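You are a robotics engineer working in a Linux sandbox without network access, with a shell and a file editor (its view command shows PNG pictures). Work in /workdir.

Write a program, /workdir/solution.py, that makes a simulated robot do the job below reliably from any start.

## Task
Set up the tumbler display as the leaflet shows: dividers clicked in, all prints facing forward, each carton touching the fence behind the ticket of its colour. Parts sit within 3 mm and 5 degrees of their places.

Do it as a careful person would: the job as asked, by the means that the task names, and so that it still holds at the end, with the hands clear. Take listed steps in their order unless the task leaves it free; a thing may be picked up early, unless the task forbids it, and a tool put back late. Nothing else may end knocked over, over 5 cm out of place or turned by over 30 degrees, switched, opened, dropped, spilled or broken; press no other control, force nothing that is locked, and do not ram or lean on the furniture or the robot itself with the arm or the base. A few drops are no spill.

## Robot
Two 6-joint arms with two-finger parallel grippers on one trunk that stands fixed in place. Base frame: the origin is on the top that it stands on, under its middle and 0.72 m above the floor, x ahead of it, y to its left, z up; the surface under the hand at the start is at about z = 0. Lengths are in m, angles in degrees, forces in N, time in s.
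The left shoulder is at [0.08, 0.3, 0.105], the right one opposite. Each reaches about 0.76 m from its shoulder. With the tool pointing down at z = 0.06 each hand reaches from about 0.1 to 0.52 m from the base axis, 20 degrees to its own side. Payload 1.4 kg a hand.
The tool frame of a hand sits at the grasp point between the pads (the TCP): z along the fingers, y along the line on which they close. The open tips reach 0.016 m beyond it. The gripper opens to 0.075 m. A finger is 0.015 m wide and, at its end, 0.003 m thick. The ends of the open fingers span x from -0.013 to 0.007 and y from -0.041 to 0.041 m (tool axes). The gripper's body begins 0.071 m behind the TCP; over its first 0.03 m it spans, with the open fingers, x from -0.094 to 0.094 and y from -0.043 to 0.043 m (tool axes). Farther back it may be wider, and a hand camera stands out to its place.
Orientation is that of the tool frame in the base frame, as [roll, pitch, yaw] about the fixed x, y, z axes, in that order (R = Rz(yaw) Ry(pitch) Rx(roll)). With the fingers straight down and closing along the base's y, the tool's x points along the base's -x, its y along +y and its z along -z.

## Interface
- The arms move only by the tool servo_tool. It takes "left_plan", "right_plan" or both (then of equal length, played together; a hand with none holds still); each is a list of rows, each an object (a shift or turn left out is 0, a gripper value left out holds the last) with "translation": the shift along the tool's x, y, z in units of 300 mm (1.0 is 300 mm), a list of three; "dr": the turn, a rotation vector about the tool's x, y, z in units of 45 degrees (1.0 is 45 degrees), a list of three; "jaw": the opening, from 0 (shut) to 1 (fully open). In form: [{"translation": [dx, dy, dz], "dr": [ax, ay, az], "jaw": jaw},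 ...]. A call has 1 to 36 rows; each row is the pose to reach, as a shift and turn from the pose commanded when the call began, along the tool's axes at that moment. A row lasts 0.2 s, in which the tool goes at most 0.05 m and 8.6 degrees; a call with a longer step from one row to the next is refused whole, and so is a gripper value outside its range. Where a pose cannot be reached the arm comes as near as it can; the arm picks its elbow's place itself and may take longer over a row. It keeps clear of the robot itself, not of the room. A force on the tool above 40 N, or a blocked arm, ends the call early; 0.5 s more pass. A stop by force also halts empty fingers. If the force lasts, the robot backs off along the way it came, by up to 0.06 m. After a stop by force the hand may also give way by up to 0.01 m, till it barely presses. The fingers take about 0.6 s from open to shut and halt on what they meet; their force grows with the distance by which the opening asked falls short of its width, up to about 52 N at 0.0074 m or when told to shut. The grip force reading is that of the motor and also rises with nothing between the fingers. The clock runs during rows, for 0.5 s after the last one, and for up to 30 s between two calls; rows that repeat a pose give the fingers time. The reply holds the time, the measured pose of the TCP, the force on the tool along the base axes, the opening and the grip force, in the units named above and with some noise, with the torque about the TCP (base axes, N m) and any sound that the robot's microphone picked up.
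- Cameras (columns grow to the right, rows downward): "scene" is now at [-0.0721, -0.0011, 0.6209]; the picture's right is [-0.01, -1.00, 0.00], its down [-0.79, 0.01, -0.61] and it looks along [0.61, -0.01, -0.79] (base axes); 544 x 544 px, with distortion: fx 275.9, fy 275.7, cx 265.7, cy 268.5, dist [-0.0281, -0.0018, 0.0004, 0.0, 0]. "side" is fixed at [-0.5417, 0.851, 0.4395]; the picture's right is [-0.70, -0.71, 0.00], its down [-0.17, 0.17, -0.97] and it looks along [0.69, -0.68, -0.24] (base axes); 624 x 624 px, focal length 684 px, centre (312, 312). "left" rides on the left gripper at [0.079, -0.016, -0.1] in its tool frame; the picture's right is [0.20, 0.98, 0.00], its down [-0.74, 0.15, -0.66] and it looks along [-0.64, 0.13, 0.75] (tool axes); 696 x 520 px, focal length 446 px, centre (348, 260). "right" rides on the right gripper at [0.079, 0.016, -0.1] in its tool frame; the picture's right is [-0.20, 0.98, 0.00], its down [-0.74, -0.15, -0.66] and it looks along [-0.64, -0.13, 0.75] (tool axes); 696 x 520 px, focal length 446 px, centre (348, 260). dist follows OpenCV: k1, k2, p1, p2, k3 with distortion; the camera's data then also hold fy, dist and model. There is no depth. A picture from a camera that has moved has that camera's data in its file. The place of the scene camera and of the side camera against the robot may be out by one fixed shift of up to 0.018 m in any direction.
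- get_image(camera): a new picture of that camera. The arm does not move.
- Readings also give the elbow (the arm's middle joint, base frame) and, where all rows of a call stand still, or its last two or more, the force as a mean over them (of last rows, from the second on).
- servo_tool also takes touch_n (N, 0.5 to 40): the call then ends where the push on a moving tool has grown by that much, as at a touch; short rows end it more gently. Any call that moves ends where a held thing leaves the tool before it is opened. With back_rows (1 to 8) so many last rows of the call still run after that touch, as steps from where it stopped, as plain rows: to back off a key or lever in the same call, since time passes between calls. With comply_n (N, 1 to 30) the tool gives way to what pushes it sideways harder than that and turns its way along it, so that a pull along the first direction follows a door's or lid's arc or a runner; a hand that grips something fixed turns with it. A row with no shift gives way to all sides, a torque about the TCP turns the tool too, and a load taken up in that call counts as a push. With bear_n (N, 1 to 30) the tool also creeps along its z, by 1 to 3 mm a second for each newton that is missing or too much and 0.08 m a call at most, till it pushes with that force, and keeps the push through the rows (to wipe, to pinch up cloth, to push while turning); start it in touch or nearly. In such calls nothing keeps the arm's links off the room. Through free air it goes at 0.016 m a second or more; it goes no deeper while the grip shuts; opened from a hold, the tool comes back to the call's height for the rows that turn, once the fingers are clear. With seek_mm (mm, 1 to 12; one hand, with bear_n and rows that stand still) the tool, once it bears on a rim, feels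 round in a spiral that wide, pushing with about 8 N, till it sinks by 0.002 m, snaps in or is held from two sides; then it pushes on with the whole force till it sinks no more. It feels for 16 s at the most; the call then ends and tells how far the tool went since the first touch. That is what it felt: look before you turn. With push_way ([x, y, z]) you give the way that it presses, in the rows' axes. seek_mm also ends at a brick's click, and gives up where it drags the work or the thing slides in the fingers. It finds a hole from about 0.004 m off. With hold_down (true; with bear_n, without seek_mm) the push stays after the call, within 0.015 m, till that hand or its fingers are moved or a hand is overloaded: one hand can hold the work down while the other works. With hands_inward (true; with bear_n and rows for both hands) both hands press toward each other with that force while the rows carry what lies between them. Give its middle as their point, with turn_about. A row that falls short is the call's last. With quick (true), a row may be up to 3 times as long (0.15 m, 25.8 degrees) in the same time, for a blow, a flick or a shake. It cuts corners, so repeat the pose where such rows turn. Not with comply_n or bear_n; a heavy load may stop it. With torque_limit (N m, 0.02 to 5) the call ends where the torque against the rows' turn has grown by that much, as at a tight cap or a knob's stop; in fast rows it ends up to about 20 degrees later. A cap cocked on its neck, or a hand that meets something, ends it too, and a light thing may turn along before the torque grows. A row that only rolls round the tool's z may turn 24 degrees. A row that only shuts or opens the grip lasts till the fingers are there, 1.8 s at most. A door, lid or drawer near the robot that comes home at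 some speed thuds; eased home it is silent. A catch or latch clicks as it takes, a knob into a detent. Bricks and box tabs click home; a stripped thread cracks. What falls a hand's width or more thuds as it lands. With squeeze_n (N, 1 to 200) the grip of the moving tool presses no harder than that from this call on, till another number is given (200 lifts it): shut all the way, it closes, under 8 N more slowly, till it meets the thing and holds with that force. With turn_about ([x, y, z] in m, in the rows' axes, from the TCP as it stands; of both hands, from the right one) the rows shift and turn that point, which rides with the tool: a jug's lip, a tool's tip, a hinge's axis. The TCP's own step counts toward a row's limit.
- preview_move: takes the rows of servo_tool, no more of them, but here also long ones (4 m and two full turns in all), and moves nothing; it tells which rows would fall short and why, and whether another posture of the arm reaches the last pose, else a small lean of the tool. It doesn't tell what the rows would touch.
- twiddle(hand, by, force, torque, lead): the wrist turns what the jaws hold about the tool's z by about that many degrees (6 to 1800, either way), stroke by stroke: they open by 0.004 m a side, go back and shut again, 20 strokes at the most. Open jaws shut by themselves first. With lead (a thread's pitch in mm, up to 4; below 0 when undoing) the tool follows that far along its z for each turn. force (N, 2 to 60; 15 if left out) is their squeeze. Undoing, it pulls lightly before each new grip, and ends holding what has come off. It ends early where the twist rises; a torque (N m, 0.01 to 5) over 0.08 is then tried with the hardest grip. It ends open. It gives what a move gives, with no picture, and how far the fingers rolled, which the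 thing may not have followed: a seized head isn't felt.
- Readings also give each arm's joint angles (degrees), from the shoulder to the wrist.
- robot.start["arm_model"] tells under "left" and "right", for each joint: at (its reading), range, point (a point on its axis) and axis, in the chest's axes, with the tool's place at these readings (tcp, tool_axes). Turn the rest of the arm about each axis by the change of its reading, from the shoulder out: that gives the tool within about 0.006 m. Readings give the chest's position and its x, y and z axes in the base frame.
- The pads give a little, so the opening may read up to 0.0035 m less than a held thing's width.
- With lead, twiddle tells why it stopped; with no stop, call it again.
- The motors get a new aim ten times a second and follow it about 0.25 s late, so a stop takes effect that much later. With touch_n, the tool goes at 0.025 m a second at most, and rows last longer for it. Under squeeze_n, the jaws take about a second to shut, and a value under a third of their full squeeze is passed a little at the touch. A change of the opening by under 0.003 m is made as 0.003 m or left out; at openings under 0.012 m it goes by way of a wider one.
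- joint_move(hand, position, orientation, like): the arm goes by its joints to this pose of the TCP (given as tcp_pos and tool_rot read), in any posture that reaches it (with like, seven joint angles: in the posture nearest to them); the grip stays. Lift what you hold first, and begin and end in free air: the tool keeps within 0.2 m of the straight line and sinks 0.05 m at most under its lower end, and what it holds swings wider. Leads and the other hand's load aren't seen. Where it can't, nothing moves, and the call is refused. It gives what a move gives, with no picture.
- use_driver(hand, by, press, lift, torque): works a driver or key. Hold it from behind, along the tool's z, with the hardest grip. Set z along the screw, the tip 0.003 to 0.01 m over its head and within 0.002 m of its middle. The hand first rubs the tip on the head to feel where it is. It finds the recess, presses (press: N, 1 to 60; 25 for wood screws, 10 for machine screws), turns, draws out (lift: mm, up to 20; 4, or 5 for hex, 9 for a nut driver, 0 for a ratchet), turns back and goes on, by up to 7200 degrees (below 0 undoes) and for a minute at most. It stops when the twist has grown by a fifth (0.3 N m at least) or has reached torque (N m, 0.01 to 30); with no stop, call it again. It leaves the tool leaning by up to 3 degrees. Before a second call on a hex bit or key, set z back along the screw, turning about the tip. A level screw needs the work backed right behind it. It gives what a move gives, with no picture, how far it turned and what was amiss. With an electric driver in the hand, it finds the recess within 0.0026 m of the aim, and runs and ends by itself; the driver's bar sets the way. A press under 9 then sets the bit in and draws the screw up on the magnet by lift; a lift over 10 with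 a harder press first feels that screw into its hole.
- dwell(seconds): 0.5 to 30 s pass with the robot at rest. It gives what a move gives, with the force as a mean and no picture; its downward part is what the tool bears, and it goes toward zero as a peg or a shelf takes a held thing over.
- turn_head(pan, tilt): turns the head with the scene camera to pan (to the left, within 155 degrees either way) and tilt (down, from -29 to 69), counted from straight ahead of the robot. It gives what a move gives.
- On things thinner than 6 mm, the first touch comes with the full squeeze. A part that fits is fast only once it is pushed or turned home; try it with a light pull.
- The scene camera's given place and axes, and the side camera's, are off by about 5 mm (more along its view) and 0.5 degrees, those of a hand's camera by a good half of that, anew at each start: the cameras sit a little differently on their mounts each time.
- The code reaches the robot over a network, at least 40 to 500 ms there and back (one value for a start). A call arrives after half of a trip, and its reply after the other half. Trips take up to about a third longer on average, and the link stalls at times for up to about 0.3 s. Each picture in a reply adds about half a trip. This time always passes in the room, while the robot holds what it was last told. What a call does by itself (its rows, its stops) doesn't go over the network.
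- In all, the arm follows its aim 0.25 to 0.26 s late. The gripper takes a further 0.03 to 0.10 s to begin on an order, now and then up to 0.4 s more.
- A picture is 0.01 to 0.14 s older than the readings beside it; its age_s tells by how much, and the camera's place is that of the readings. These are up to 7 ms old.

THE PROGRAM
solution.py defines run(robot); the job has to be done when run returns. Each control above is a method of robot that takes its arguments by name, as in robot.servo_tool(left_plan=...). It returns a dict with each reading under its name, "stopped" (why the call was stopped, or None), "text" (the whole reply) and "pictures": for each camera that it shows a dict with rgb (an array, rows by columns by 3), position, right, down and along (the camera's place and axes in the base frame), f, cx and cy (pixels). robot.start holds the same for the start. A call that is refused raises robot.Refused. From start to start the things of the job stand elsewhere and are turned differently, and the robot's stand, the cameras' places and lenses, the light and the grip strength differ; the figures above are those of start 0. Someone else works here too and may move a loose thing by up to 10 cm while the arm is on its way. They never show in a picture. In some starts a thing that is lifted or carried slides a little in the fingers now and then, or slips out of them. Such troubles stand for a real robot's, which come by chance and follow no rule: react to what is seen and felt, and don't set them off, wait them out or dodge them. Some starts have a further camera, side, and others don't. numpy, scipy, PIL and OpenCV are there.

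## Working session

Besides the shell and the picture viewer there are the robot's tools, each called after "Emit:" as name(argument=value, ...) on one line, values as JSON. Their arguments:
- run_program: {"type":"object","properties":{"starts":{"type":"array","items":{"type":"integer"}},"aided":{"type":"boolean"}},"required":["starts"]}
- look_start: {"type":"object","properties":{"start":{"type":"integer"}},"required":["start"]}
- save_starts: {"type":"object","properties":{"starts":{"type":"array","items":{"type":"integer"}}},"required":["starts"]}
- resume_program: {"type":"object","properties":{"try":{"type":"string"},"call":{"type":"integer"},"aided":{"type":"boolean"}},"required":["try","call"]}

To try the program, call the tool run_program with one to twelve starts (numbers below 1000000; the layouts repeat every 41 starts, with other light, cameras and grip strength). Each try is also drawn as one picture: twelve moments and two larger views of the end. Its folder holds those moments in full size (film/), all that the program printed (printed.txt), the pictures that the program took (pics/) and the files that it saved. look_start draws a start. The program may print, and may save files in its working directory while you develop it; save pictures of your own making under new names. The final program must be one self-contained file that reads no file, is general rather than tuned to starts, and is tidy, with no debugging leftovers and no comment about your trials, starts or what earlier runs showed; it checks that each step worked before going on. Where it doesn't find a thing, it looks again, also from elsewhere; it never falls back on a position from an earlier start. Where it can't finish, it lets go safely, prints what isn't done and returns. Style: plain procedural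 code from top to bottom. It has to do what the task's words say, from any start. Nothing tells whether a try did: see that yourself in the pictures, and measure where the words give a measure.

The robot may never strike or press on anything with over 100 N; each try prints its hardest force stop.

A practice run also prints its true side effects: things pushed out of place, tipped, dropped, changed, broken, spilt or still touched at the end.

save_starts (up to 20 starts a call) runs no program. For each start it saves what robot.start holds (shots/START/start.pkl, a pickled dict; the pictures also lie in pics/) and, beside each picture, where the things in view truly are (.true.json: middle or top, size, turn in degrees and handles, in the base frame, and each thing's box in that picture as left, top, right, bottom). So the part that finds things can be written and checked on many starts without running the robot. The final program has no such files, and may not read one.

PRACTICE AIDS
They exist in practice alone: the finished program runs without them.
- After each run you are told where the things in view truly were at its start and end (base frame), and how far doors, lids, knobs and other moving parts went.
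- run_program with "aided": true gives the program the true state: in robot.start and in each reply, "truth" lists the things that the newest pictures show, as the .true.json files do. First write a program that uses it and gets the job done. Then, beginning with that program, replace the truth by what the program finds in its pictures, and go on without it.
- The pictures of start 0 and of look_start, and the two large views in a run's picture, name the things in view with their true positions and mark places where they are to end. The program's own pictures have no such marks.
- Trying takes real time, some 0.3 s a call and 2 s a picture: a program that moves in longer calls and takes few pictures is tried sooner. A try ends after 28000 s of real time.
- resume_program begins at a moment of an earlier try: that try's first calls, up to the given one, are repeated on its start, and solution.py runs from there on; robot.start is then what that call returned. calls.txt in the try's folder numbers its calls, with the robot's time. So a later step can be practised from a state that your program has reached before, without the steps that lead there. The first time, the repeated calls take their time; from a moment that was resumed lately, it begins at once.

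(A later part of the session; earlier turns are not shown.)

```bash
cd /workdir/src; cat d_belief* e_motion*
```

```text
# ---------------------------------------------------------------- what is known of the room
# A Kalman filter holds the errors of the arms' joints and the poses of the cameras and the things.
# Each thing rides on another ('on'): on the table (None), a rack, the deck or a hand.

THINGS = {}
ARMS = {}
WORLD = {'robot': None, 'errors': np.zeros((0, 0)), 'unknown': [], 'stuck': []}
JOINT_ERRORS = np.array([0.8, 0.7, 1.2, 1.6, 1.4, 2.6]) * DEG
JOINT_DRIFT = np.array([0.2, 0.2, 0.25, 0.35, 0.35, 0.35]) * DEG
TOOL_DRIFT = 3.5 * MM
# Usual doubts, in mm along and degrees about the three axes.
IN_HAND = (1.0, 0.3, 1.0, 0.3, 1.0, 0.3)
SLID = (8, 0.3, 10, 0.5, 7, 0.5)
SWUNG = (12, 0.3, 12, 0.5, 25, 0.5)
ON_TABLE = (2, 2, 0, 0, 0, 1.5)
IN_SLOT = (0.5, 0.5, 0.5, 2.5, 0.5, 0.3)
# Mass (kg) and its middle for the links, by the frame that they ride in; how far each joint bends for a N m.
MASSES = {1: (1.5, (0, 0, 0.13)), 2: (1.0, (-0.02, 0, 0.13)), 3: (0.45, (-0.04, 0, 0.04)), 5: (0.9, (0, 0, 0.05))}
FLEX = np.array([0.05, 0.06, 0.2, 0.3, 0.5, 0.5]) * DEG


def new_slot():
    WORLD['errors'] = np.pad(WORLD['errors'], (0, 6))
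    return slice(len(WORLD['errors']) - 6, len(WORLD['errors']))


def doubt(name, sizes):
    """Adds to the uncertainty of a thing: mm along and degrees about its own axes; on the table, the base frame's."""
    thing = THINGS[name]
    A = np.kron(np.eye(2), thing['at'][:3, :3].T) if thing['on'] is None else np.eye(6)
    WORLD['errors'][thing['slot'], thing['slot']] += A @ np.diag((np.array(sizes) * np.repeat([MM, DEG], 3)) ** 2) @ A.T


def set_thing(name, on, at, sizes, **more):
    """Puts a thing at a pose on another, with this uncertainty."""
    if name not in THINGS:
        THINGS[name] = {'slot': new_slot(), 'shape': None, 'kind': None}
    THINGS[name].update(on=on, at=at, **more)
    WORLD['errors'][THINGS[name]['slot']] = WORLD['errors'][:, THINGS[name]['slot']] = 0
    doubt(name, sizes)


def displace(name, v, sizes):
    """Allows for a thing having been moved by about v, along and about its own axes."""
    THINGS[name]['at'] = THINGS[name]['at'] @ nudge(v)
    doubt(name, sizes)


def sag(hand, q):
    """How far the joints bend, unseen by their motors, under the arm's weight."""
    frames, J = joint_frames(hand, q), jacobian(hand, q)
    torque = np.zeros(np.shape(q))
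    for k, (mass, middle) in MASSES.items():
        lever = carry(frames[k], np.array([middle])) - frames[6][..., None, :3, 3]
        rise = J[..., 2, :] + J[..., 3, :] * lever[..., 1] - J[..., 4, :] * lever[..., 0]
        torque -= 9.81 * mass * rise * (np.arange(6) <= k)
    return FLEX * torque


def true_angles(hand):
    return ARMS[hand]['q'] + ARMS[hand]['bias'] + sag(hand, ARMS[hand]['q'])


def motor_angles(hand, q):
    return q - ARMS[hand]['bias'] - sag(hand, q)


def pose_of(name):
    if name is None:
        return np.eye(4)
    if name in HANDS:
        return fk(name, true_angles(name))
    return pose_of(THINGS[name]['on']) @ THINGS[name]['at']


def outward(T):
    """Turns small shifts and turns in the frame T into those of the outer frame."""
    R = T[:3, :3]
    return np.block([[R, np.cross(T[:3, 3], R.T).T], [np.zeros((3, 3)), R]])


def errors_of(name):
    """How each error in the filter shifts and turns a thing, in the base frame."""
    if name is None:
        return np.zeros((6, len(WORLD['errors'])))
    if name in HANDS:
        A = errors_of(None)
        A[:, ARMS[name]['slot']] = outward(shift(*pose_of(name)[:3, 3])) @ jacobian(name, true_angles(name))
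        return A
    A = errors_of(THINGS[name]['on'])
    A[:, THINGS[name]['slot']] = outward(pose_of(name))
    return A


def boxes_of(names):
    return [box(pose_of(name), *part) for name in names if THINGS[name]['shape']
            for part in THINGS[name]['shape']['blocks']]


def riders_of(name):
    return [part for part, thing in THINGS.items() if thing['on'] == name and thing['kind']]


def slid(name, sizes):
    """Allows for a held part having moved between the pads, by mm and degrees along the tool's axes."""
    A, slot = outward(inv(THINGS[name]['at'])), THINGS[name]['slot']
    WORLD['errors'][slot, slot] += A @ np.diag((np.array(sizes) * np.repeat([MM, DEG], 3)) ** 2) @ A.T


def locate(view, name, widely=True):
    """Looks for a thing in a view, near where it should be, and learns from it. Tells whether it is there.
    A held part counts as having slid if it fits clearly better that way."""
    camera, here = view['camera'], pose_of(name)
    T = inv(pose_of(camera)) @ here
    A = outward(inv(here)) @ (errors_of(name) - errors_of(camera))
    boxes = [(to_box @ here, half) for to_box, half in boxes_of(THINGS)]
    model = joined([(THINGS[name]['shape'], np.eye(4))]
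                   + [(THINGS[part]['shape'], THINGS[part]['at']) for part in riders_of(name) if name != 'deck'])
    fits = []
    for sliding in (False, True):
        P = WORLD['errors'].copy()
        spread = np.linalg.cholesky(A @ P @ A.T + np.diag(np.repeat([0.05 * MM, 0.03 * DEG], 3) ** 2))
        z, info, share, seen = fit(view, model, T, spread, boxes) if widely else refine(view, model, T, spread, np.zeros(6), boxes)
        fits.append((share - (0.003 + 0.35 / (seen + 8)) * z @ z - sliding * (0.04 + 7 / (seen + 1)), P, spread, z, info, share, seen))
        if sliding or THINGS[name]['on'] not in HANDS or not THINGS[name]['kind'] or fits[0][0] > 0.88:
            break
        slid(name, SLID)
    _, P, spread, z, info, share, seen = max(fits, key=lambda f: f[0])
    found = (share - 0.45) * seen ** 0.5 >= 1.6 and seen >= 18 and z @ z < 40
    WORLD['errors'] = fits[0][1]
    DEV.located(view, name + '~' * (P is not fits[0][1]), model, T, T @ nudge(spread @ z), boxes, share, seen, z, found)  #D
    if found:
        gain = P @ A.T @ inv(spread).T
        for _ in range(2):
            left = twist(inv(T) @ (T @ nudge(spread @ z))) - twist(inv(T) @ inv(pose_of(camera)) @ pose_of(name))
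            change = gain @ np.linalg.solve(spread, left)
            for thing in THINGS.values():
                thing['at'] = thing['at'] @ nudge(change[thing['slot']])
            for arm in ARMS.values():
                arm['bias'] = arm['bias'] + change[arm['slot']]
        WORLD['errors'] = P - gain @ (np.eye(6) - inv(info)) @ gain.T
    return found


def take_view(eye):
    """A picture from the scene camera or from a hand's. The joints' errors drift as an arm moves."""
    view = make_view(WORLD['robot'].get_image(camera=eye)['pictures'][eye])
    view['camera'], view['bare'] = eye + ' camera', view['free'].copy()
    if eye in HANDS:
        ARMS[eye]['q'] = angles_near(eye, view['T'] @ inv(camera_mount(eye)), ARMS[eye]['q'])
        mask_fingers(view, THINGS[view['camera']]['at'], ARMS[eye]['width'])
    else:
        THINGS['head']['at'] = view['T']
    for hand, arm in ARMS.items():
        moved = norm(arm['q'] - arm['seen']) / DEG
        J = jacobian(hand, arm['q'])
        spread = np.c_[np.diag(JOINT_DRIFT), np.linalg.solve(J.T @ J + 1e-4 * np.eye(6), J[:3].T) * TOOL_DRIFT * min(1, moved / 30)]
        WORLD['errors'][arm['slot'], arm['slot']] += spread @ spread.T * (0.15 * (moved > 0.2) + min(1, moved / 30))
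        arm['seen'] = arm['q']
        if hand != eye:
            centres, radii = arm_balls(hand, true_angles(hand), hand_balls(hand, arm['width']))
            mask_balls(view, carry(inv(pose_of(view['camera'])), centres), radii)
    return view
# ---------------------------------------------------------------- moving an arm

ROOM = [box(shift(z=-1), (4000, 4000, 1000)), box(shift(-0.04), (150, 80, 700)), box(np.eye(4), (100, 100, 100))]
PARKED = {hand: np.array([-25 * SIDE[hand], -30, 72, 48, 0, 0]) * DEG for hand in HANDS}
STIFFNESS = np.array([80, 80, 80, 10, 10, 10])
SHORT = 'the arm did not get there'
EMPTY = 0.0012
WEIGHT = {'header': 0.45, 'carton': 1.0}
RESERVE = np.array([0, 0, 6, 0, 6, 0]) * DEG
FRICTION = np.array([0.12, 0.25, 0.14, 0.16, 0.18, 0.16]) * DEG


class Trouble(Exception):
    """A step did not work."""


def other(hand):
    return HANDS[1 - HANDS.index(hand)]


def read(reply):
    for hand, arm in ARMS.items():
        R = Rotation.from_euler('xyz', reply[hand + '_tool_rot'], degrees=True).as_matrix()
        q = (np.array(reply[hand + '_joint angles'])[[0, 1, 3, 4, 5, 6]] - (0, 0, 0, 0, 90, 0)) * DEG
        q[[0, 4, 5]] *= SIDE[hand]
        arm['q'] = angles_near(hand, pose(R, reply[hand + '_tcp_pos']), q)
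        arm['width'] = reply[hand + '_gripper_width']
        arm['force'] = np.array(reply[hand + '_contact_force'])


def check_grips():
    """Notes a part that has left the fingers as lost somewhere under them."""
    for hand in HANDS:
        for name in riders_of(hand):
            if ARMS[hand]['width'] < max(EMPTY, SIZE[THINGS[name]['kind']][1] * MM - 0.008):
                here = pose_of(name)
                set_thing(name, None, place(*here[:2, 3], yaw_of(here)), ON_TABLE, lost=True)
                raise Trouble(f'the {name} slipped out of the fingers')


def send(hand, aims, opening=None, **options):
    """Gives the motors these angles, a row each. Tells why the arm stopped early, if it did.
    After a row that fell short, the aim is known only roughly until the arm next rests in free air."""
    arm = ARMS[hand]
    for first in range(0, len(aims), 36):
        part = aims[first:first + 36]
        steps = [twist(inv(fk(hand, arm['aim'])) @ T) for T in fk(hand, part)]
        rows = [{'translation': list(v[:3] / 0.3), 'dr': list(v[3:] / (45 * DEG))} for v in steps]
        if opening is not None:
            rows[0]['jaw'] = float(np.clip(opening / OPENING, 0, 1))
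        reply = WORLD['robot'].servo_tool(**{hand + '_plan': rows}, **options)
        DEV.sent(hand, part, opening, options, reply)  #D
        read(reply)
        short = re.search(r'out of reach.*?row (\d+)', reply['text'])
        if reply['stopped']:
            arm['aim'] = arm['q']
        elif short:
            arm.update(aim=np.vstack([arm['aim'], part])[:int(short[1]) + 1][-2:].mean(0), adrift=True)
        else:
            arm['aim'] = part[-1]
        arm['heard'] += reply['text']
        check_grips()
        if reply['stopped'] or short:
            DEV.say('  stopped:', reply['stopped'], [x for x in reply['text'].splitlines() if 'short' in x])  #D
            return reply['stopped'] or SHORT
    return None


def in_rows(hand, way, step, angle):
    """Spaces rows along a finely sampled way, so that the tool goes at most a step and an angle from row to row."""
    D = inv(fk(hand, way[:-1])) @ fk(hand, way[1:])
    turns = Rotation.from_matrix(D[:, :3, :3]).magnitude()
    count = np.r_[0, np.cumsum(np.maximum(norm(D[:, :3, 3], axis=1) / step, turns / (angle * DEG)) + 1e-6)]
    marks = np.linspace(0, count[-1], int(count[-1]) + 2)[1:]
    return np.stack([np.interp(marks, count, angles) for angles in way.T], 1)


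def drive(hand, way, step=0.008, angle=3, pushes=0, **options):
    """Takes the arm through true joint angles. The soft joints' aim leads by their friction and by their load:
    what the hand holds, and the pushes that it is to give (forces, and torques about the origin)."""
    arm, tools = ARMS[hand], fk(hand, way)
    pushes = pushes + np.zeros((len(way), 6))
    for name in riders_of(hand):
        kind = THINGS[name]['kind']
        middle = (tools @ THINGS[name]['at'] @ shift(z=SIZE[kind][2] * MM / 2))[:, :3, 3]
        pushes += np.c_[0 * middle + (0, 0, 1), np.cross(middle, (0, 0, 1))] * WEIGHT.get(kind, 0)
    pushes[:, 3:] -= np.cross(tools[:, :3, 3], pushes[:, :3])
    way = motor_angles(hand, way) + arm['trim'] + np.einsum('nij,ni->nj', jacobian(hand, way), pushes) / STIFFNESS
    aims = [arm['aim']]
    for before, now in zip(np.vstack([arm['aim'] - FRICTION * arm['lead'], way]), way):
        arm['lead'] = np.clip(arm['lead'] + (now - before) / (0.06 * DEG), -1, 1)
        aims.append(np.clip(now + FRICTION * arm['lead'], LOW - RESERVE, HIGH + RESERVE))
    return send(hand, in_rows(hand, np.array(aims), step, angle), **options)


def reach(hand, T):
    """Joint angles for tool poses. Where the wrist cannot bend far enough, the tool leans outward about its TCP."""
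    for _ in range(4):
        q = ik(hand, T)
        over = np.clip(q[..., 3] - ARMS[hand]['bias'][3] - HIGH[3] + DEG, 0, 6 * DEG)
        axis = shift(*T[..., :3, 3].T) @ turn(2, q[..., 0])
        T = axis @ turn(1, -0.7 * over) @ inv(axis) @ T
    return q


def between(A, B):
    """Poses along the straight line from A to B."""
    v = twist(inv(A) @ B)
    count = int(max(norm(v[:3]) / (4 * MM), norm(v[3:]) / DEG)) + 3
    return A @ small_moves(np.linspace(0, 1, count + 1)[1:, None] * v)


def glide(hand, goals, step=0.008, pushes=None, **options):
    """Takes the tool along straight lines through these poses, each with its push. With pushes, the first
    pose is where it should be already."""
    if pushes is None:
        goals, pushes = [pose_of(hand)] + goals, np.zeros((len(goals) + 1, 6))
    lines = [between(A, B) for A, B in zip(goals, goals[1:])]
    way = reach(hand, np.concatenate(lines))
    if slack(way).min() < -7:
        raise Trouble('a pose is out of reach')
    pushes = np.vstack([np.linspace(a, b, len(line) + 1)[1:] for a, b, line in zip(pushes, pushes[1:], lines)])
    return drive(hand, way, step, pushes=pushes, **options)


def settle(hand, goal, point):
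    """Takes the tool through free air to a pose, and trims the aim until the readings put a point that rides with
    the tool (base frame, at that pose) in its place."""
    arm = ARMS[hand]
    for _ in range(5):
        stop = glide(hand, [pose_of(hand), goal], 0.005, np.zeros((2, 6)))
        if stop and 'left the tool' not in stop:
            raise Trouble('the hand met something')
        miss = carry(pose_of(hand) @ inv(goal), point[None])[0] - point
        DEV.say('    settle', f(miss), g(arm['trim'] / DEG, 2))  #D
        if norm(miss) < 0.001:
            break
        arm['trim'] = np.clip(arm['trim'] + 0.7 * (ik(hand, goal) - true_angles(hand)), -0.8 * DEG, 0.8 * DEG)


def push(force, T):
    """A force along the axes of the frame T at its origin, as a force and a torque about the base frame's."""
    force = T[:3, :3] @ force
    return np.r_[force, np.cross(T[:3, 3], force)]


def grip(hand, opening, squeeze=200):
    """Opens or shuts the fingers. Tells why they stopped early, if they did."""
    return send(hand, np.array([ARMS[hand]['aim']] * 3), opening, squeeze_n=squeeze)


def obstacles(*left_out):
    """Boxes for all that stands in the room, but for these things."""
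    standing = [name for name, thing in THINGS.items() if thing['on'] not in HANDS and name not in left_out]
    zones = [box(pose_of(name), *zone) for name in standing for zone in KEEP_OUT.get(THINGS[name]['kind'], [])]
    return ROOM + boxes_of(standing) + zones + WORLD['unknown']


def load_balls(name):
    """Balls along the edges of a held thing, in the tool's frame."""
    points = THINGS[name]['shape']['points']
    points = points[np.unique(np.round(points / 0.025), axis=0, return_index=True)[1]]
    return np.c_[carry(THINGS[name]['at'], points), np.full(len(points), 0.003)]


def arm_boxes(hand, q):
    """The room that the other arm must leave to this one."""
    frames = joint_frames(hand, q)
    return [box(shift(*BASE[hand]), (130, 130, 150), (0, 0, -105)), box(frames[1], (150, 150, 350), (0, 0, -10)),
            box(frames[2], (170, 140, 330), (-20, 0, -10)), box(frames[6], (260, 150, 300), (5, 0, -260))]


def clearance(hand, q, at_tool, boxes, others=True, leeway=0):
    """How far the arm at these angles is from the boxes and, with some leeway, from what the robot keeps free
    round itself. The other arm counts as it stands, or as parked."""
    centres, radii = arm_balls(hand, q, at_tool)
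    tool, size = centres[..., -len(at_tool):, :], at_tool[:, 3]
    foot = tool - BASE[hand]
    foot[..., 2] = np.maximum(foot[..., 2], 0)
    frames = joint_frames(hand, q)
    least = ((frames[4][..., :3, 3] - BASE[hand]) * frames[0][..., :3, 0]).sum(-1) - 0.03
    upper = carry(inv(frames[1]), tool)
    upper[..., 2] -= np.clip(upper[..., 2], 0, UPPER)
    least = np.minimum(least, (np.minimum(norm(foot, axis=-1) - 0.07, norm(upper, axis=-1) - 0.055) - size).min(-1))
    rest = true_angles(other(hand)) if others else PARKED[other(hand)]
    least = np.minimum(least, gap(centres, radii, arm_boxes(other(hand), rest)))
    return np.minimum(least + leeway, gap(centres, radii, boxes))


def find_way(hand, start, goal, at_tool, boxes):
    """A way between two sets of joint angles that keeps clear of the room, and how clear it is all along."""
    ends = np.array([start, goal])
    leeway = max(0, 0.024 - clearance(hand, ends, at_tool, []).min())
    need = min(0.015, clearance(hand, ends, at_tool, boxes, leeway=leeway).min() - 0.003)
    marks = np.r_[np.linspace(0, 1, 10)[1:] ** 2, np.linspace(1, 2, 9)[1:], 3 - np.linspace(1, 0, 10)[1:] ** 2]
    blend = np.maximum(0, 1 - np.abs(marks[:, None] - np.arange(4)))
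    for scatters in ((0, 25, 15, 8, 30, 12, 6), (50, 30, 15, 8, 20, 10, 4), (70, 40, 25, 12, 30, 15, 6)) * 2:
        best = np.linspace(start, goal, 4)
        for attempt, scatter in enumerate(scatters):
            ways = np.repeat(best[None], 70 if scatter else 1, 0)
            noise = RANDOM.normal(size=(len(ways) - 1, 2, 6)) * 0.6 + RANDOM.normal(size=(len(ways) - 1, 1, 6)) * 0.8
            ways[1:, 1:3] = np.clip(ways[1:, 1:3] + noise * scatter * DEG * (0.5, 0.8, 0.8, 1, 0.6, 0.6),
                                    LOW + 6 * DEG, HIGH - 6 * DEG)
            gaps = clearance(hand, blend @ ways, at_tool, boxes, leeway=leeway)
            lengths = norm(np.diff(blend @ ways, axis=1, prepend=ways[:, :1]), axis=-1)
            risk = 2500 * np.maximum(0, 0.045 - gaps) ** 2 + 2000 * np.maximum(0, need + 0.001 - gaps)
            best = ways[(lengths * (1 + risk) + 0.02 * risk).sum(1).argmin()]
            way = np.vstack([np.linspace(a, b, 40, endpoint=False) for a, b in zip(best, best[1:])] + [goal])
            gaps = clearance(hand, way, at_tool, boxes, leeway=leeway)
            if gaps.min() >= need and (attempt >= 3 or gaps[20:-20].min() > 0.027):
                DEV.say('    travel', hand, attempt, 'gap', g(gaps[[0, 30, 60, 90, -1]] / MM, 0), g(gaps.min() / MM), g(goal / DEG, 0), g(leeway / MM, 0))  #D
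                return way, gaps
    DEV.say('  no way', hand, g(gaps[::10] / MM, 0), g(start / DEG, 0), g(goal / DEG, 0))  #D
    raise Trouble('there is no clear way for the arm')


def travel(hand, goal, opening=None, wary=False):
    """Takes the arm to these true joint angles. The fingers shut to an opening before it, or open to it after.
    If wary, it stops short of a goal where the room is tight. Tells whether it went all the way."""
    arm = ARMS[hand]
    if opening is not None and opening < arm['width'] - 0.002:
        grip(hand, opening)
    at_tool = np.vstack([hand_balls(hand, arm['width'])] + [load_balls(name) for name in riders_of(hand)])
    arm['trim'] = np.zeros(6)
    for attempt in range(3):
        way, gaps = find_way(hand, true_angles(hand), goal, at_tool, obstacles() + boxes_of(riders_of(other(hand))))
        count = np.flatnonzero(gaps > 0.028).max(initial=0) + 1 if wary and gaps[-1] < 0.018 else len(way)
        stop = drive(hand, way[:count], np.clip(gaps[:count] * 0.9, 0.012, 0.044), 7.5)
        arrived = not stop and np.abs(arm['aim'] - arm['q']).max() < 4 * DEG
        if arm.pop('adrift', False) or not (arrived or stop):
            arm['aim'] = arm['q'] + FRICTION * arm['lead']
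        if arrived:
            break
        if attempt == 2 or stop not in (None, SHORT):
            raise Trouble(stop or SHORT)
    if opening is not None and opening > arm['width'] + 0.002 and count == len(way):
        grip(hand, opening)
    return count == len(way)


def parked(hand):
    return np.abs(true_angles(hand) - PARKED[hand]).max() < 10 * DEG


def park(hand):
    if not parked(hand):
        travel(hand, PARKED[hand])
```

```bash
cd /workdir/src; cat f_looking* f_search* l_survey*
```

```text
# ---------------------------------------------------------------- looking at things

# How squarely a camera is to look at a thing's front or back, from and to.
ANYHOW, FACE_ON, EDGE_ON = (0, 1), (0.47, 1), (0, 0.4)


def look(eyes, *names):
    """Looks for these things with these cameras, the best view of each first; gives those that were found."""
    views, found = [take_view(eye) for eye in eyes], set()
    for name in names:
        for view in sorted(views, key=lambda view: blur(view, pose_of(view['camera']), name, boxes_of(THINGS))):
            if locate(view, name):
                found.add(name)
                if 'votes' in THINGS[name]:
                    read_print(view, name)
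    return found


def blur(view, camera, name, boxes, balls=None):
    """About how many mm a thing's pose stays in doubt after a picture from a camera at this pose.
    Across a carton's lane, where it can't be felt, the doubt counts more."""
    here, model = pose_of(name), THINGS[name]['shape']
    T = inv(camera) @ here
    some = {key: model[key][::1 + len(model['points']) // 300] for key in ('points', 'ways')}
    k, uv, normals = in_sight(view, some, T, [(to_box @ here, half) for to_box, half in boxes])
    points = carry(T, some['points'][k])
    if balls is not None:
        centres, rays = carry(inv(camera), balls[0]), points / norm(points, axis=1)[:, None]
        along = np.clip(rays @ centres.T, 0, norm(points, axis=1)[:, None])
        free = (norm(along[..., None] * rays[:, None] - centres, axis=-1) > balls[1] + 0.005).all(1)
        points, normals = points[free], normals[free]
    a = np.c_[normals, -(normals * points[:, :2]).sum(1) / points[:, 2]] * view['K'][0, 0] / points[:, 2:] * MM
    J = np.c_[a, np.cross(points - T[:3, 3], a) / 0.06]
    doubts = inv(J.T @ J / (1 + len(J) / 150) + np.eye(6) / 100)
    across = T[:3, 0] @ doubts[:3, :3] @ T[:3, 0] * (name in CARTONS)
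    return (np.trace(doubts) + 12 * across) ** 0.5 + 0.2 * len(some['points']) / (len(J) + 5)


def viewpoint(hand, names, facing, others=True):
    """How good the best safe view of these things is for a hand's camera (less is better), and the joint angles
    for it. The other arm counts as it stands, or as parked."""
    target = carry(pose_of(names[0]), THINGS[names[0]]['shape']['points']).mean(0)[None]
    q = RANDOM.uniform(LOW + 10 * DEG, HIGH - 10 * DEG, (100000, 6))
    q[:, 0] = np.arctan2(*(target[0] - BASE[hand])[1::-1]) + RANDOM.uniform(-1, 1, len(q))
    q[:, 3] = np.clip(RANDOM.uniform(90, 210, len(q)) * DEG - q[:, 1] - q[:, 2], LOW[3] + 0.15, HIGH[3] - 0.15)
    cameras = fk(hand, q) @ camera_mount(hand)
    x, y, z = carry(inv(cameras), target)[:, 0].T
    square = np.abs((cameras[:, :3, 3] - target) @ pose_of(names[0])[:3, 1]) / norm([x, y, z], axis=0)
    q = q[(square >= facing[0]) & (square <= facing[1]) & (np.abs(x) < 0.45 * z) & (np.abs(y + 0.2 * z) < 0.3 * z)
          & (z > 0.16) & (z < 0.55)][:4000]
    rest = true_angles(other(hand)) if others else PARKED[other(hand)]
    room = clearance(hand, q, hand_balls(hand, OPENING), obstacles() + boxes_of(riders_of(other(hand))), others)
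    room *= gap(*arm_balls(hand, q, hand_balls(hand, OPENING)), arm_boxes(other(hand), rest)) > 0.06
    q = q[room > max(0.012, min(0.04, 0.7 * room.max(initial=0)))][:200 if others else 80]
    view = {'K': ARMS[hand]['K'], 'free': np.pad(np.full((480, 656), 9.0), 20)}
    mask_fingers(view, camera_mount(hand), OPENING)
    balls = arm_balls(other(hand), rest, hand_balls(other(hand), ARMS[other(hand)]['width']))
    boxes = [b for b in boxes_of(THINGS) if gap(target[None], 0, [b]) < 0.2]
    costs = [sum(blur(view, camera, name, boxes, balls) for name in names) for camera in fk(hand, q) @ camera_mount(hand)]
    costs += 0.15 * norm(q - true_angles(hand), axis=1)
    DEV.say('    watch', hand, names, len(q), g(np.sort(costs)[:3], 2))  #D
    return (costs.min(), q[costs.argmin()]) if len(q) else (np.inf, None)


def best_eyes(name, facing):
    """The hands, the one first whose camera sees a part and its base better; one that is at work is preferred."""
    return sorted(HANDS, key=lambda hand: viewpoint(hand, (name, THINGS[name]['on']), facing, False)[0] * (1 + 0.3 * parked(hand)))


def watch(hand, *names, facing=ANYHOW):
    """Takes a hand to where its camera has a good view of these things. Tells whether there is such a place."""
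    _, q = viewpoint(hand, names, facing)
    if q is not None:
        travel(hand, q, OPENING)
    return q is not None


def approach(hand, goal, name, opening=None):
    """Takes the tool to a pose near a thing. Where the room is tight, it looks from a little way off first."""
    at = inv(pose_of(name)) @ goal
    if not travel(hand, reach(hand, goal), opening, wary=True):
        look([hand], THINGS[name]['on'] or name)
        travel(hand, reach(hand, pose_of(name) @ at), opening)


# ---------------------------------------------------------------- finding things anywhere on the table

# Ranges of hue (degrees) and of saturation.
PAINTS = {'green': (100, 165, 0.3, 1), 'red': (345, 16, 0.45, 1), 'slate': (185, 275, 0.03, 0.33),
          'yellow': (39, 64, 0.48, 1), 'pink': (310, 358, 0.2, 0.7), 'blue': (192, 225, 0.33, 1),
          'wood': (18, 38, 0.42, 0.85), 'table': (15, 55, 0.17, 0.5), 'white': (0, 359.9, 0, 0.2)}


def spots(xs, ys, zs):
    return np.array(np.meshgrid(xs, ys, zs)).reshape(3, -1).T * MM


def marks_of(name, rest):
    """Points on a thing with the paints that they show, in equal shares. The first set is the most telling.
    A carton may rest on any of its faces."""
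    if 'carton' in name:
        heights = (30, 60, 90, 118)
        points = carry(rest, np.vstack([spots((-22, 0, 22), (-22, 0, 22), [125.2]), spots((-28.2, 28.2), (-23, 23), heights),
                                        spots((-23, 23), (-28.2, 28.2), heights)]))
        top = points[:, 2] > points[:, 2].max() - 0.003
        return [([name.split()[0]], points[top]), ([name.split()[0]], points[~top])]
    tickets = np.add.outer((-62, 0, 62), (-19, 0, 19)).ravel()
    return {'deck': [(['red'], spots(range(-115, 116, 23), (-82, -68), [18.2])),
                     (['slate'], spots((-115, -66, 0, 66, 115), (-40, -10, 20, 50), [18.2]))],
            'header rack': [(['green'], spots(range(-96, 97, 32), [-2.2], (50, 85, 120, 150, 188))),
                            (['wood'], spots(range(-105, 106, 35), (-58.2, -22), [21.2]))],
            'divider rack': [(['wood'], np.vstack([spots((-50.2, 50.2), range(-70, 71, 20), [10]),
                                                   spots((-30, 0, 30), (-70, -40, 0, 40, 70), [15.7])])),
                             (['white'], spots((-42, 0, 42), (-60, -20, 20, 60), [62.2])),
                             (['table'], np.vstack([spots((-75, 75), (-60, 0, 60), [1]), spots((-30, 30), (-105, 105), [1])]))],
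            'ticket rack': [(list(LANES), np.vstack([spots(tickets, (-1.7, 1.7), (20, 39)), spots(tickets, [0], [43.2])])),
                            (['wood'], np.vstack([spots(range(-90, 91, 30), (-13.2, 13.2), [8]),
                                                  spots(range(-90, 91, 30), (-8, 8), [15.2])]))],
            'leaflet stand': [(['white'], carry(LEAFLET_LEAN, spots(range(-200, 201, 50), [-2], range(15, 300, 46)))),
                              (['table'], np.vstack([spots(range(-200, 201, 40), [-20], [1]), spots((-230, 230), (0, 20), [1])]))]}[name]


def painted(view, paints):
    """Where the picture shows one of these paints."""
    hue, saturation, value = cv2.split(cv2.cvtColor(view['rgb'] / 255, cv2.COLOR_RGB2HSV))
    out = np.zeros(hue.shape, bool)
    for paint in paints:
        first, last, least, most = PAINTS[paint]
        out |= (((hue - first) % 360 <= (last - first) % 360) & (saturation >= least) & (saturation <= most)
                & (value > np.median(value) * (0.6 if paint == 'white' else 0.2)))
    return out


def edge_match(view, uv, normals, reach):
    """From 1 for points on an edge of their direction in the picture to 0 for those a reach away."""
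    ways = np.rint(np.arctan2(normals[..., 1], normals[..., 0]) * WAYS / np.pi).astype(int) % WAYS
    far = pixel(view['far'].transpose(1, 2, 0), uv)
    return np.maximum(0, 1 - np.take_along_axis(far, ways[..., None], -1)[..., 0] / reach)


def guesses(view, model, marks, near, within):
    """Poses on the table, not far from a point, at which the marks fall on their paints and the model on edges."""
    camera, masks = pose_of(view['camera']), [painted(view, paints) for paints, _ in marks]
    pixels = np.argwhere(masks[0] & (view['free'] > 1))[:, ::-1]
    pixels = pixels[RANDOM.integers(len(pixels), size=100000)] if len(pixels) else pixels
    rays = np.c_[pixels, np.ones(len(pixels))] @ inv(view['K']).T @ camera[:3, :3].T
    yaw, points = RANDOM.uniform(-np.pi, np.pi, len(rays)), marks[0][1][RANDOM.integers(len(marks[0][1]), size=len(rays))]
    lengths = (points[:, 2] - camera[2, 3]) / np.minimum(rays[:, 2], -0.01)
    tries = np.c_[(camera[:3, 3] + rays * lengths[:, None] - carry(turn(2, yaw), points[:, None])[:, 0])[:, :2], yaw]
    tries = tries[norm(tries[:, :2] - near, axis=1) < within][:20000]
    some = RANDOM.permutation(np.flatnonzero(model['points'][:, 2] > 0.003))[:60]
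    ends = np.array([model['points'][some], model['points'][some] + model['ways'][some] * 2 * MM], np.float32)
    for reach in (12, 8, 5) if len(tries) else ():
        if reach < 12:
            tries = np.vstack([tries, np.repeat(tries, 60, 0) + RANDOM.normal(size=(60 * len(tries), 3)) * reach * (MM, MM, DEG)])
        poses = (inv(camera) @ place(*tries.T)).astype(np.float32)
        uv, ahead = (project(view, carry(poses, points)) for points in ends)
        score = 0.1 + edge_match(view, uv, (ahead - uv)[..., ::-1] * (1, -1), reach).mean(1)
        for mask, (_, points) in zip(masks, marks):
            points = carry(poses, points.astype(np.float32))
            uv = project(view, points)
            score *= (0.05 + np.where(points[..., 2] < pixel(view['free'], uv), pixel(mask, uv), 0.3).mean(1)) ** 0.7
        rest, tries = tries[np.argsort(-score)[:3000]], []
        while len(rest) and len(tries) < 60:
            tries.append(rest[0])
            rest = rest[np.hypot(norm(rest[:, :2] - rest[0, :2], axis=1) / 0.015, wrap(rest[:, 2] - rest[0, 2]) / 0.3) > 1]
        tries = np.array(tries)
    return place(*tries.T)


def search(view, name, rest, near, within):
    """Looks for a thing that rests on the table in a certain way, within a distance of a point.
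    Gives how well the best pose fits, from 0 to 1, and that pose."""
    camera, marks, kind = pose_of(view['camera']), marks_of(name, rest), 'carton' if 'carton' in name else name
    riders = riders_of(name)
    solids = [(SHAPES[kind], rest)] + [(THINGS[part]['shape'], THINGS[part]['at']) for part in riders]
    if name not in THINGS:
        solids += [(SHAPES[part.split()[0]], at) for part, at in RACKS.get(name, {}).items()]
    model, own = joined(solids), [box(at, *part) for solid, at in solids for part in solid['blocks']]
    others = boxes_of([thing for thing in THINGS if thing != name and thing not in riders])
    masks, found = [np.dstack([painted(view, [paint]) for paint in paints]) for paints, _ in marks], []

    def rating(T, share=None):
        boxes, seen_as = own + [(to_box @ T, half) for to_box, half in others], inv(camera) @ T
        if share is None:
            k, uv, normals = in_sight(view, model, seen_as, boxes)
            share = edge_match(view, uv, normals, 6).sum() / (len(k) + 10)
        for mask, (_, points) in zip(masks, marks):
            at = carry(seen_as, points)
            uv = project(view, at)
            seen = (at[:, 2] < pixel(view['free'], uv)) & ~hidden(points, inv(seen_as)[:3, 3], boxes)
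            hits = (pixel(mask, uv[seen]).sum(0) * mask.shape[2] + 0.3) / (seen.sum() + 1.5)
            share *= np.minimum(hits, 1).prod() ** (1 / len(marks) / len(hits))
        return share

    poses = [T for T in guesses(view, model, marks, near, within) if gap(carry(T, model['points'][::9]), 0, others) > -0.015]
    for T in sorted(poses, key=rating, reverse=True)[:6]:
        spread = np.diag([8 * MM, 8 * MM, 3 * MM, 1 * DEG, 1 * DEG, 7 * DEG])
        z, _, share, seen = fit(view, model, inv(camera) @ T, spread, own + [(to_box @ T, half) for to_box, half in others])
        T = T @ nudge(spread @ z)
        found.append((rating(T, share * seen / (seen + 10)), place(*T[:2, 3], yaw_of(T)) @ rest))
    DEV.say('  find', name, rest[2, 2] < 0.5, g(sorted([x[0] for x in found])[::-1][:3], 2), found and f(max(found, key=lambda pair: pair[0])[1]))  #D
    return max(found, key=lambda pair: pair[0], default=(0, None))


def visible(view, points):
    """Which of these points (base frame) the camera sees."""
    camera = pose_of(view['camera'])
    at = carry(inv(camera), points)
    return (at[:, 2] > 0.02) & (at[:, 2] < pixel(view['free'], project(view, at))) & ~hidden(points, camera[:3, 3], boxes_of(THINGS))


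def shown(view, points):
    """The pixels of those of these points that the camera sees."""
    return project(view, carry(inv(pose_of(view['camera'])), points[visible(view, points)]))


def read_print(view, name):
    """Adds what a view shows of a carton or a ticket to the votes for which of its four sides is the front.
    A carton has a pale oval in front and a bar code at the back; a ticket has a dark price in front, and a colour."""
    thing = THINGS[name]
    for side in range(0, 4, 1 if thing['kind'] == 'carton' else 2):
        face = pose_of(name) @ turn(2, side * 90 * DEG) @ shift(y=-(SIZE[thing['kind']][1] / 2 + 0.2) * MM)
        eye = (inv(face) @ pose_of(view['camera']))[:3, 3]
        if -eye[1] < 0.25 * norm(eye):
            continue
        if thing['kind'] == 'ticket':
            uv = shown(view, carry(face, spots(range(-18, 19, 2), [0], range(17, 34, 2))))
            if len(uv) > 100 and thing['on'] == 'ticket rack':
                thing['paints'] += [pixel(painted(view, [paint]), uv).mean() for paint in LANES]
                dark, light = np.percentile(pixel(view['rgb'], uv).sum(1), (8, 75))
                thing['votes'][[side, 2 - side]] += np.array([2, -2]) * (0.6 - dark / light) * (np.ptp(uv, axis=0).min() > 14)
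            continue
        tints = [np.log(pixel(view['rgb'], shown(view, carry(face, spots(xs, [0], zs)))) + 8) for xs, zs in
                 (((-20, -14, 14, 20), (96, 101, 118)), ((-18, 18), (45, 52, 59, 66)), ((-15, -5, 5, 15), (13, 17)))]
        plain, oval, bars = (tint - tint.mean(1, keepdims=True) for tint in tints)
        for front, patch in ((side, oval), ((side + 2) % 4, bars)):
            if len(plain) > 2 and len(patch) > 2:
                paint = np.median(plain, 0)
                thing['votes'][front] += (np.clip(1 - patch @ paint / (paint @ paint), 0, 0.8).mean() - 0.3) * len(patch) / 8


def read_ends(view, name):
    """How clearly a view shows that a carton's frame has its foot at the right end: there, the print isn't plain."""
    vote = 0
    for side in range(4):
        face = pose_of(name) @ turn(2, side * 90 * DEG) @ shift(y=-0.0282)
        eye = (inv(face) @ pose_of(view['camera']))[:3, 3]
        plain, *ends = [np.log(pixel(view['rgb'], shown(view, carry(face, spots(xs, [0], zs)))) + 8) for xs, zs in
                        (((-24, 24), range(30, 96, 13)), (range(-15, 16, 5), (5, 9, 13, 17)), (range(-15, 16, 5), (108, 112, 116, 120)))]
        if -eye[1] > 0.3 * norm(eye) and len(plain) > 4 and min(map(len, ends)) > 12:
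            foot, top = (np.percentile(norm(end - np.median(plain, 0), axis=1), 60) for end in ends)
            vote += foot - top
    return vote


def face_front(name):
    """Turns a carton's or a ticket's frame to its front, as the votes stand. Tells whether they are clear."""
    thing = THINGS[name]
    front = thing['votes'].argmax()
    if front:
        displace(name, (0, 0, 0, 0, 0, front * 90 * DEG), ON_TABLE if thing['kind'] == 'carton' else IN_SLOT)
        thing['votes'] = np.roll(thing['votes'], -front)
    return thing['votes'][0] > thing['votes'][1:].max() + 0.3

# ---------------------------------------------------------------- looking round

CARTONS = [colour + ' carton' for colour in LANES]
# What stands on the table, with its height.
STANDING = {'header rack': 0.2, 'leaflet stand': 0.27, 'deck': 0.04, 'divider rack': 0.07,
            **dict.fromkeys(CARTONS, 0.13), 'ticket rack': 0.05}


def begin(robot):
    """Sets up what is known of the robot itself."""
    WORLD['robot'] = robot
    for hand in HANDS:
        ARMS[hand] = dict(bias=np.zeros(6), slot=new_slot(), lead=np.zeros(6), trim=np.zeros(6), heard='', away=None,
                          K=make_view(robot.start['pictures'][hand])['K'])
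        WORLD['errors'][ARMS[hand]['slot'], ARMS[hand]['slot']] = np.diag(JOINT_ERRORS ** 2)
        set_thing(hand + ' camera', hand, camera_mount(hand), (3, 3, 3, 0.3, 0.3, 0.3))
        set_thing(hand + ' fingers', hand, np.eye(4), [0] * 6, shape=finger_shape(hand, OPENING))
    set_thing('mast', None, np.eye(4), (9, 9, 9, 0, 0, 0))
    set_thing('head', 'mast', make_view(robot.start['pictures']['scene'])['T'], [0] * 6)
    set_thing('scene camera', 'head', np.eye(4), (3, 3, 5, 0.5, 0.5, 0.5))
    read(robot.start)
    for arm in ARMS.values():
        arm['aim'] = arm['seen'] = arm['q']


def way_up(hand):
    """A way to the parking place that needs no knowledge of the room: the fingertips rise straight up first."""
    start = pose_of(hand)
    heights, tilts = np.meshgrid(np.linspace(0, 0.24 - start[2, 3], 30), np.arange(60) * DEG, indexing='ij')
    q = ik(hand, shift(z=heights) @ start @ turn(1, -tilts))
    way = q[np.arange(30), (np.minimum(slack(q), 3) - tilts).argmax(1)]
    way = np.vstack([true_angles(hand), way[slack(way) > 0]])
    return np.vstack([way, np.linspace(way[-1], PARKED[hand], 60)[1:]])


def calibrate(hand):
    """Finds where a hand's camera sits from how it sees the fingers."""
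    view = take_view(hand)
    locate({**view, 'free': view['bare']}, hand + ' fingers')


def missing():
    return [name for name in STANDING if name not in THINGS or THINGS[name].get('lost') and THINGS[name]['on'] is None]


def find(view, name):
    """Looks for a thing anywhere on the table, or round where it was; a rack comes with its parts.
    A carton that was lost may have fallen over."""
    known, kind = name in THINGS, 'carton' if name in CARTONS else name
    area = (pose_of(name)[:2, 3], 0.25) if known else ((0.3, 0), 0.75)
    rests = [np.eye(4)] + [LYING] * (known and name in CARTONS)
    rating, T = max((search(view, name, rest, *area) for rest in rests), key=lambda pair: pair[0])
    if rating < 0.35:
        return
    set_thing(name, None, T, (50, 50, 0.1, 0.02, 0.02, 10), kind=kind, shape=SHAPES[kind])
    if name in CARTONS:
        THINGS[name].update(colour=name.split()[0], votes=np.zeros(4))
    for part, at in {} if known else RACKS.get(name, {}).items():
        set_thing(part, name, at, IN_SLOT, kind=part.split()[0], shape=SHAPES[part.split()[0]])
        if 'ticket' in part:
            THINGS[part].update(votes=np.zeros(4), paints=np.zeros(3))
    THINGS[name]['lost'] = not locate(view, name, False)
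    for part in [name] + riders_of(name):
        if 'votes' in THINGS[part]:
            read_print(view, part)


def nearer_first(point):
    return sorted(HANDS, key=lambda hand: norm(point[:2] - BASE[hand][:2]))


def survey():
    """Finds what is missing: with the head, which turns if need be, and where that can't see, with a free hand."""
    robot, (pan, tilt) = WORLD['robot'], WORLD['robot'].start['head pan, tilt']
    for swing in (0, 30, -30):
        if missing():
            if swing:
                robot.turn_head(pan=pan + swing, tilt=tilt)
            view = take_view('scene')
            for name in missing():
                find(view, name)
            if swing:
                robot.turn_head(pan=pan, tilt=tilt)
    table, view = spots(range(75, 600, 25), range(-650, 651, 25), [20]), None
    table = table[np.min([norm(table - BASE[hand], axis=1) for hand in HANDS], 0) < 0.55]
    table = table[gap(table[:, None], 0, obstacles(*missing())[1:]) > 0]
    need = np.where(gap(table[:, None], 0, boxes_of(set(missing()) & set(THINGS))) < 0.1, 8.0, 1.0)
    for _ in range(12):
        if set(missing()) <= {'leaflet stand'}:
            break
        need[visible(view or take_view('scene'), table)] *= 0.25
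        around = norm(table[:, None] - table, axis=2) < 0.08
        k = (around @ need).argmax()
        need[around[k]] *= 0.4
        set_thing('spot', None, shift(*table[k, :2]), [0] * 6, shape=SHAPES['spot'])
        WORLD['unknown'] = [box(shift(0.65), (1000, 2000, max(STANDING[name] for name in missing()) / MM))]
        for hand in nearer_first(table[k]):
            if not riders_of(hand) and watch(hand, 'spot'):
                view = take_view(hand)
                for name in sorted(set(STANDING) & set(THINGS), key=lambda name: name in missing()):
                    if THINGS[name]['on'] is None and locate(view, name):
                        THINGS[name]['lost'] = False
                for name in missing():
                    find(view, name)
                park(hand)
                break
        WORLD['unknown'] = []
    if 'leaflet stand' in THINGS:
        THINGS['leaflet stand']['lost'] = False
    for name in set(missing()) - {'leaflet stand'}:
        raise Trouble(f'the {name} is nowhere to be seen')


def inspect(name, hands, facing=ANYHOW):
    """Takes a close look at a thing with the first of these hands that can. Tells whether it was seen."""
    for hand in hands:
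        if not riders_of(hand):
            park(other(hand))
            base = THINGS[name]['on']
            if watch(hand, name, *[base] * bool(base), facing=facing):
                parts = [part for part in riders_of(base or name) if 'votes' in THINGS[part] and part != name]
                return name in look([hand], *[base] * bool(base), name, *parts)
    return False


def read_tickets():
    """Looks at the tickets in their rack for their colours and their fronts. Tells whether the colours are clear."""
    tickets = list(RACKS['ticket rack'])
    for name in riders_of('ticket rack') * 2:
        if THINGS[name]['votes'].max() < 0.25 or THINGS[name]['paints'].max() < 0.5:
            inspect(name, nearer_first(pose_of(name)[:3, 3]), FACE_ON)
    usual, paints = np.sign(sum(THINGS[name]['votes'] for name in tickets)), np.array([THINGS[name]['paints'] for name in tickets])
    colours = linear_sum_assignment(-paints)[1]
    for name, colour in zip(tickets, colours):
        THINGS[name].update(colour=list(LANES)[colour], votes=THINGS[name]['votes'] + 0.2 * usual)
        face_front(name)
        DEV.say('  ticket', name, THINGS[name]['colour'], g(THINGS[name]['paints']), g(THINGS[name]['votes'], 2))  #D
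    return np.median(paints[range(3), colours]) > 0.4


def get_to_know():
    """Looks closely at all things of the job, for their exact places, their colours and their fronts."""
    survey()
    for hand in HANDS:
        inspect('deck', [hand])
    for name in ('divider rack', 'header rack', 'ticket rack'):
        hands = nearer_first(pose_of(name)[:3, 3])
        if not inspect(name, hands, FACE_ON if name == 'ticket rack' else ANYHOW):
            inspect(name, hands[::-1])
    read_tickets()
```

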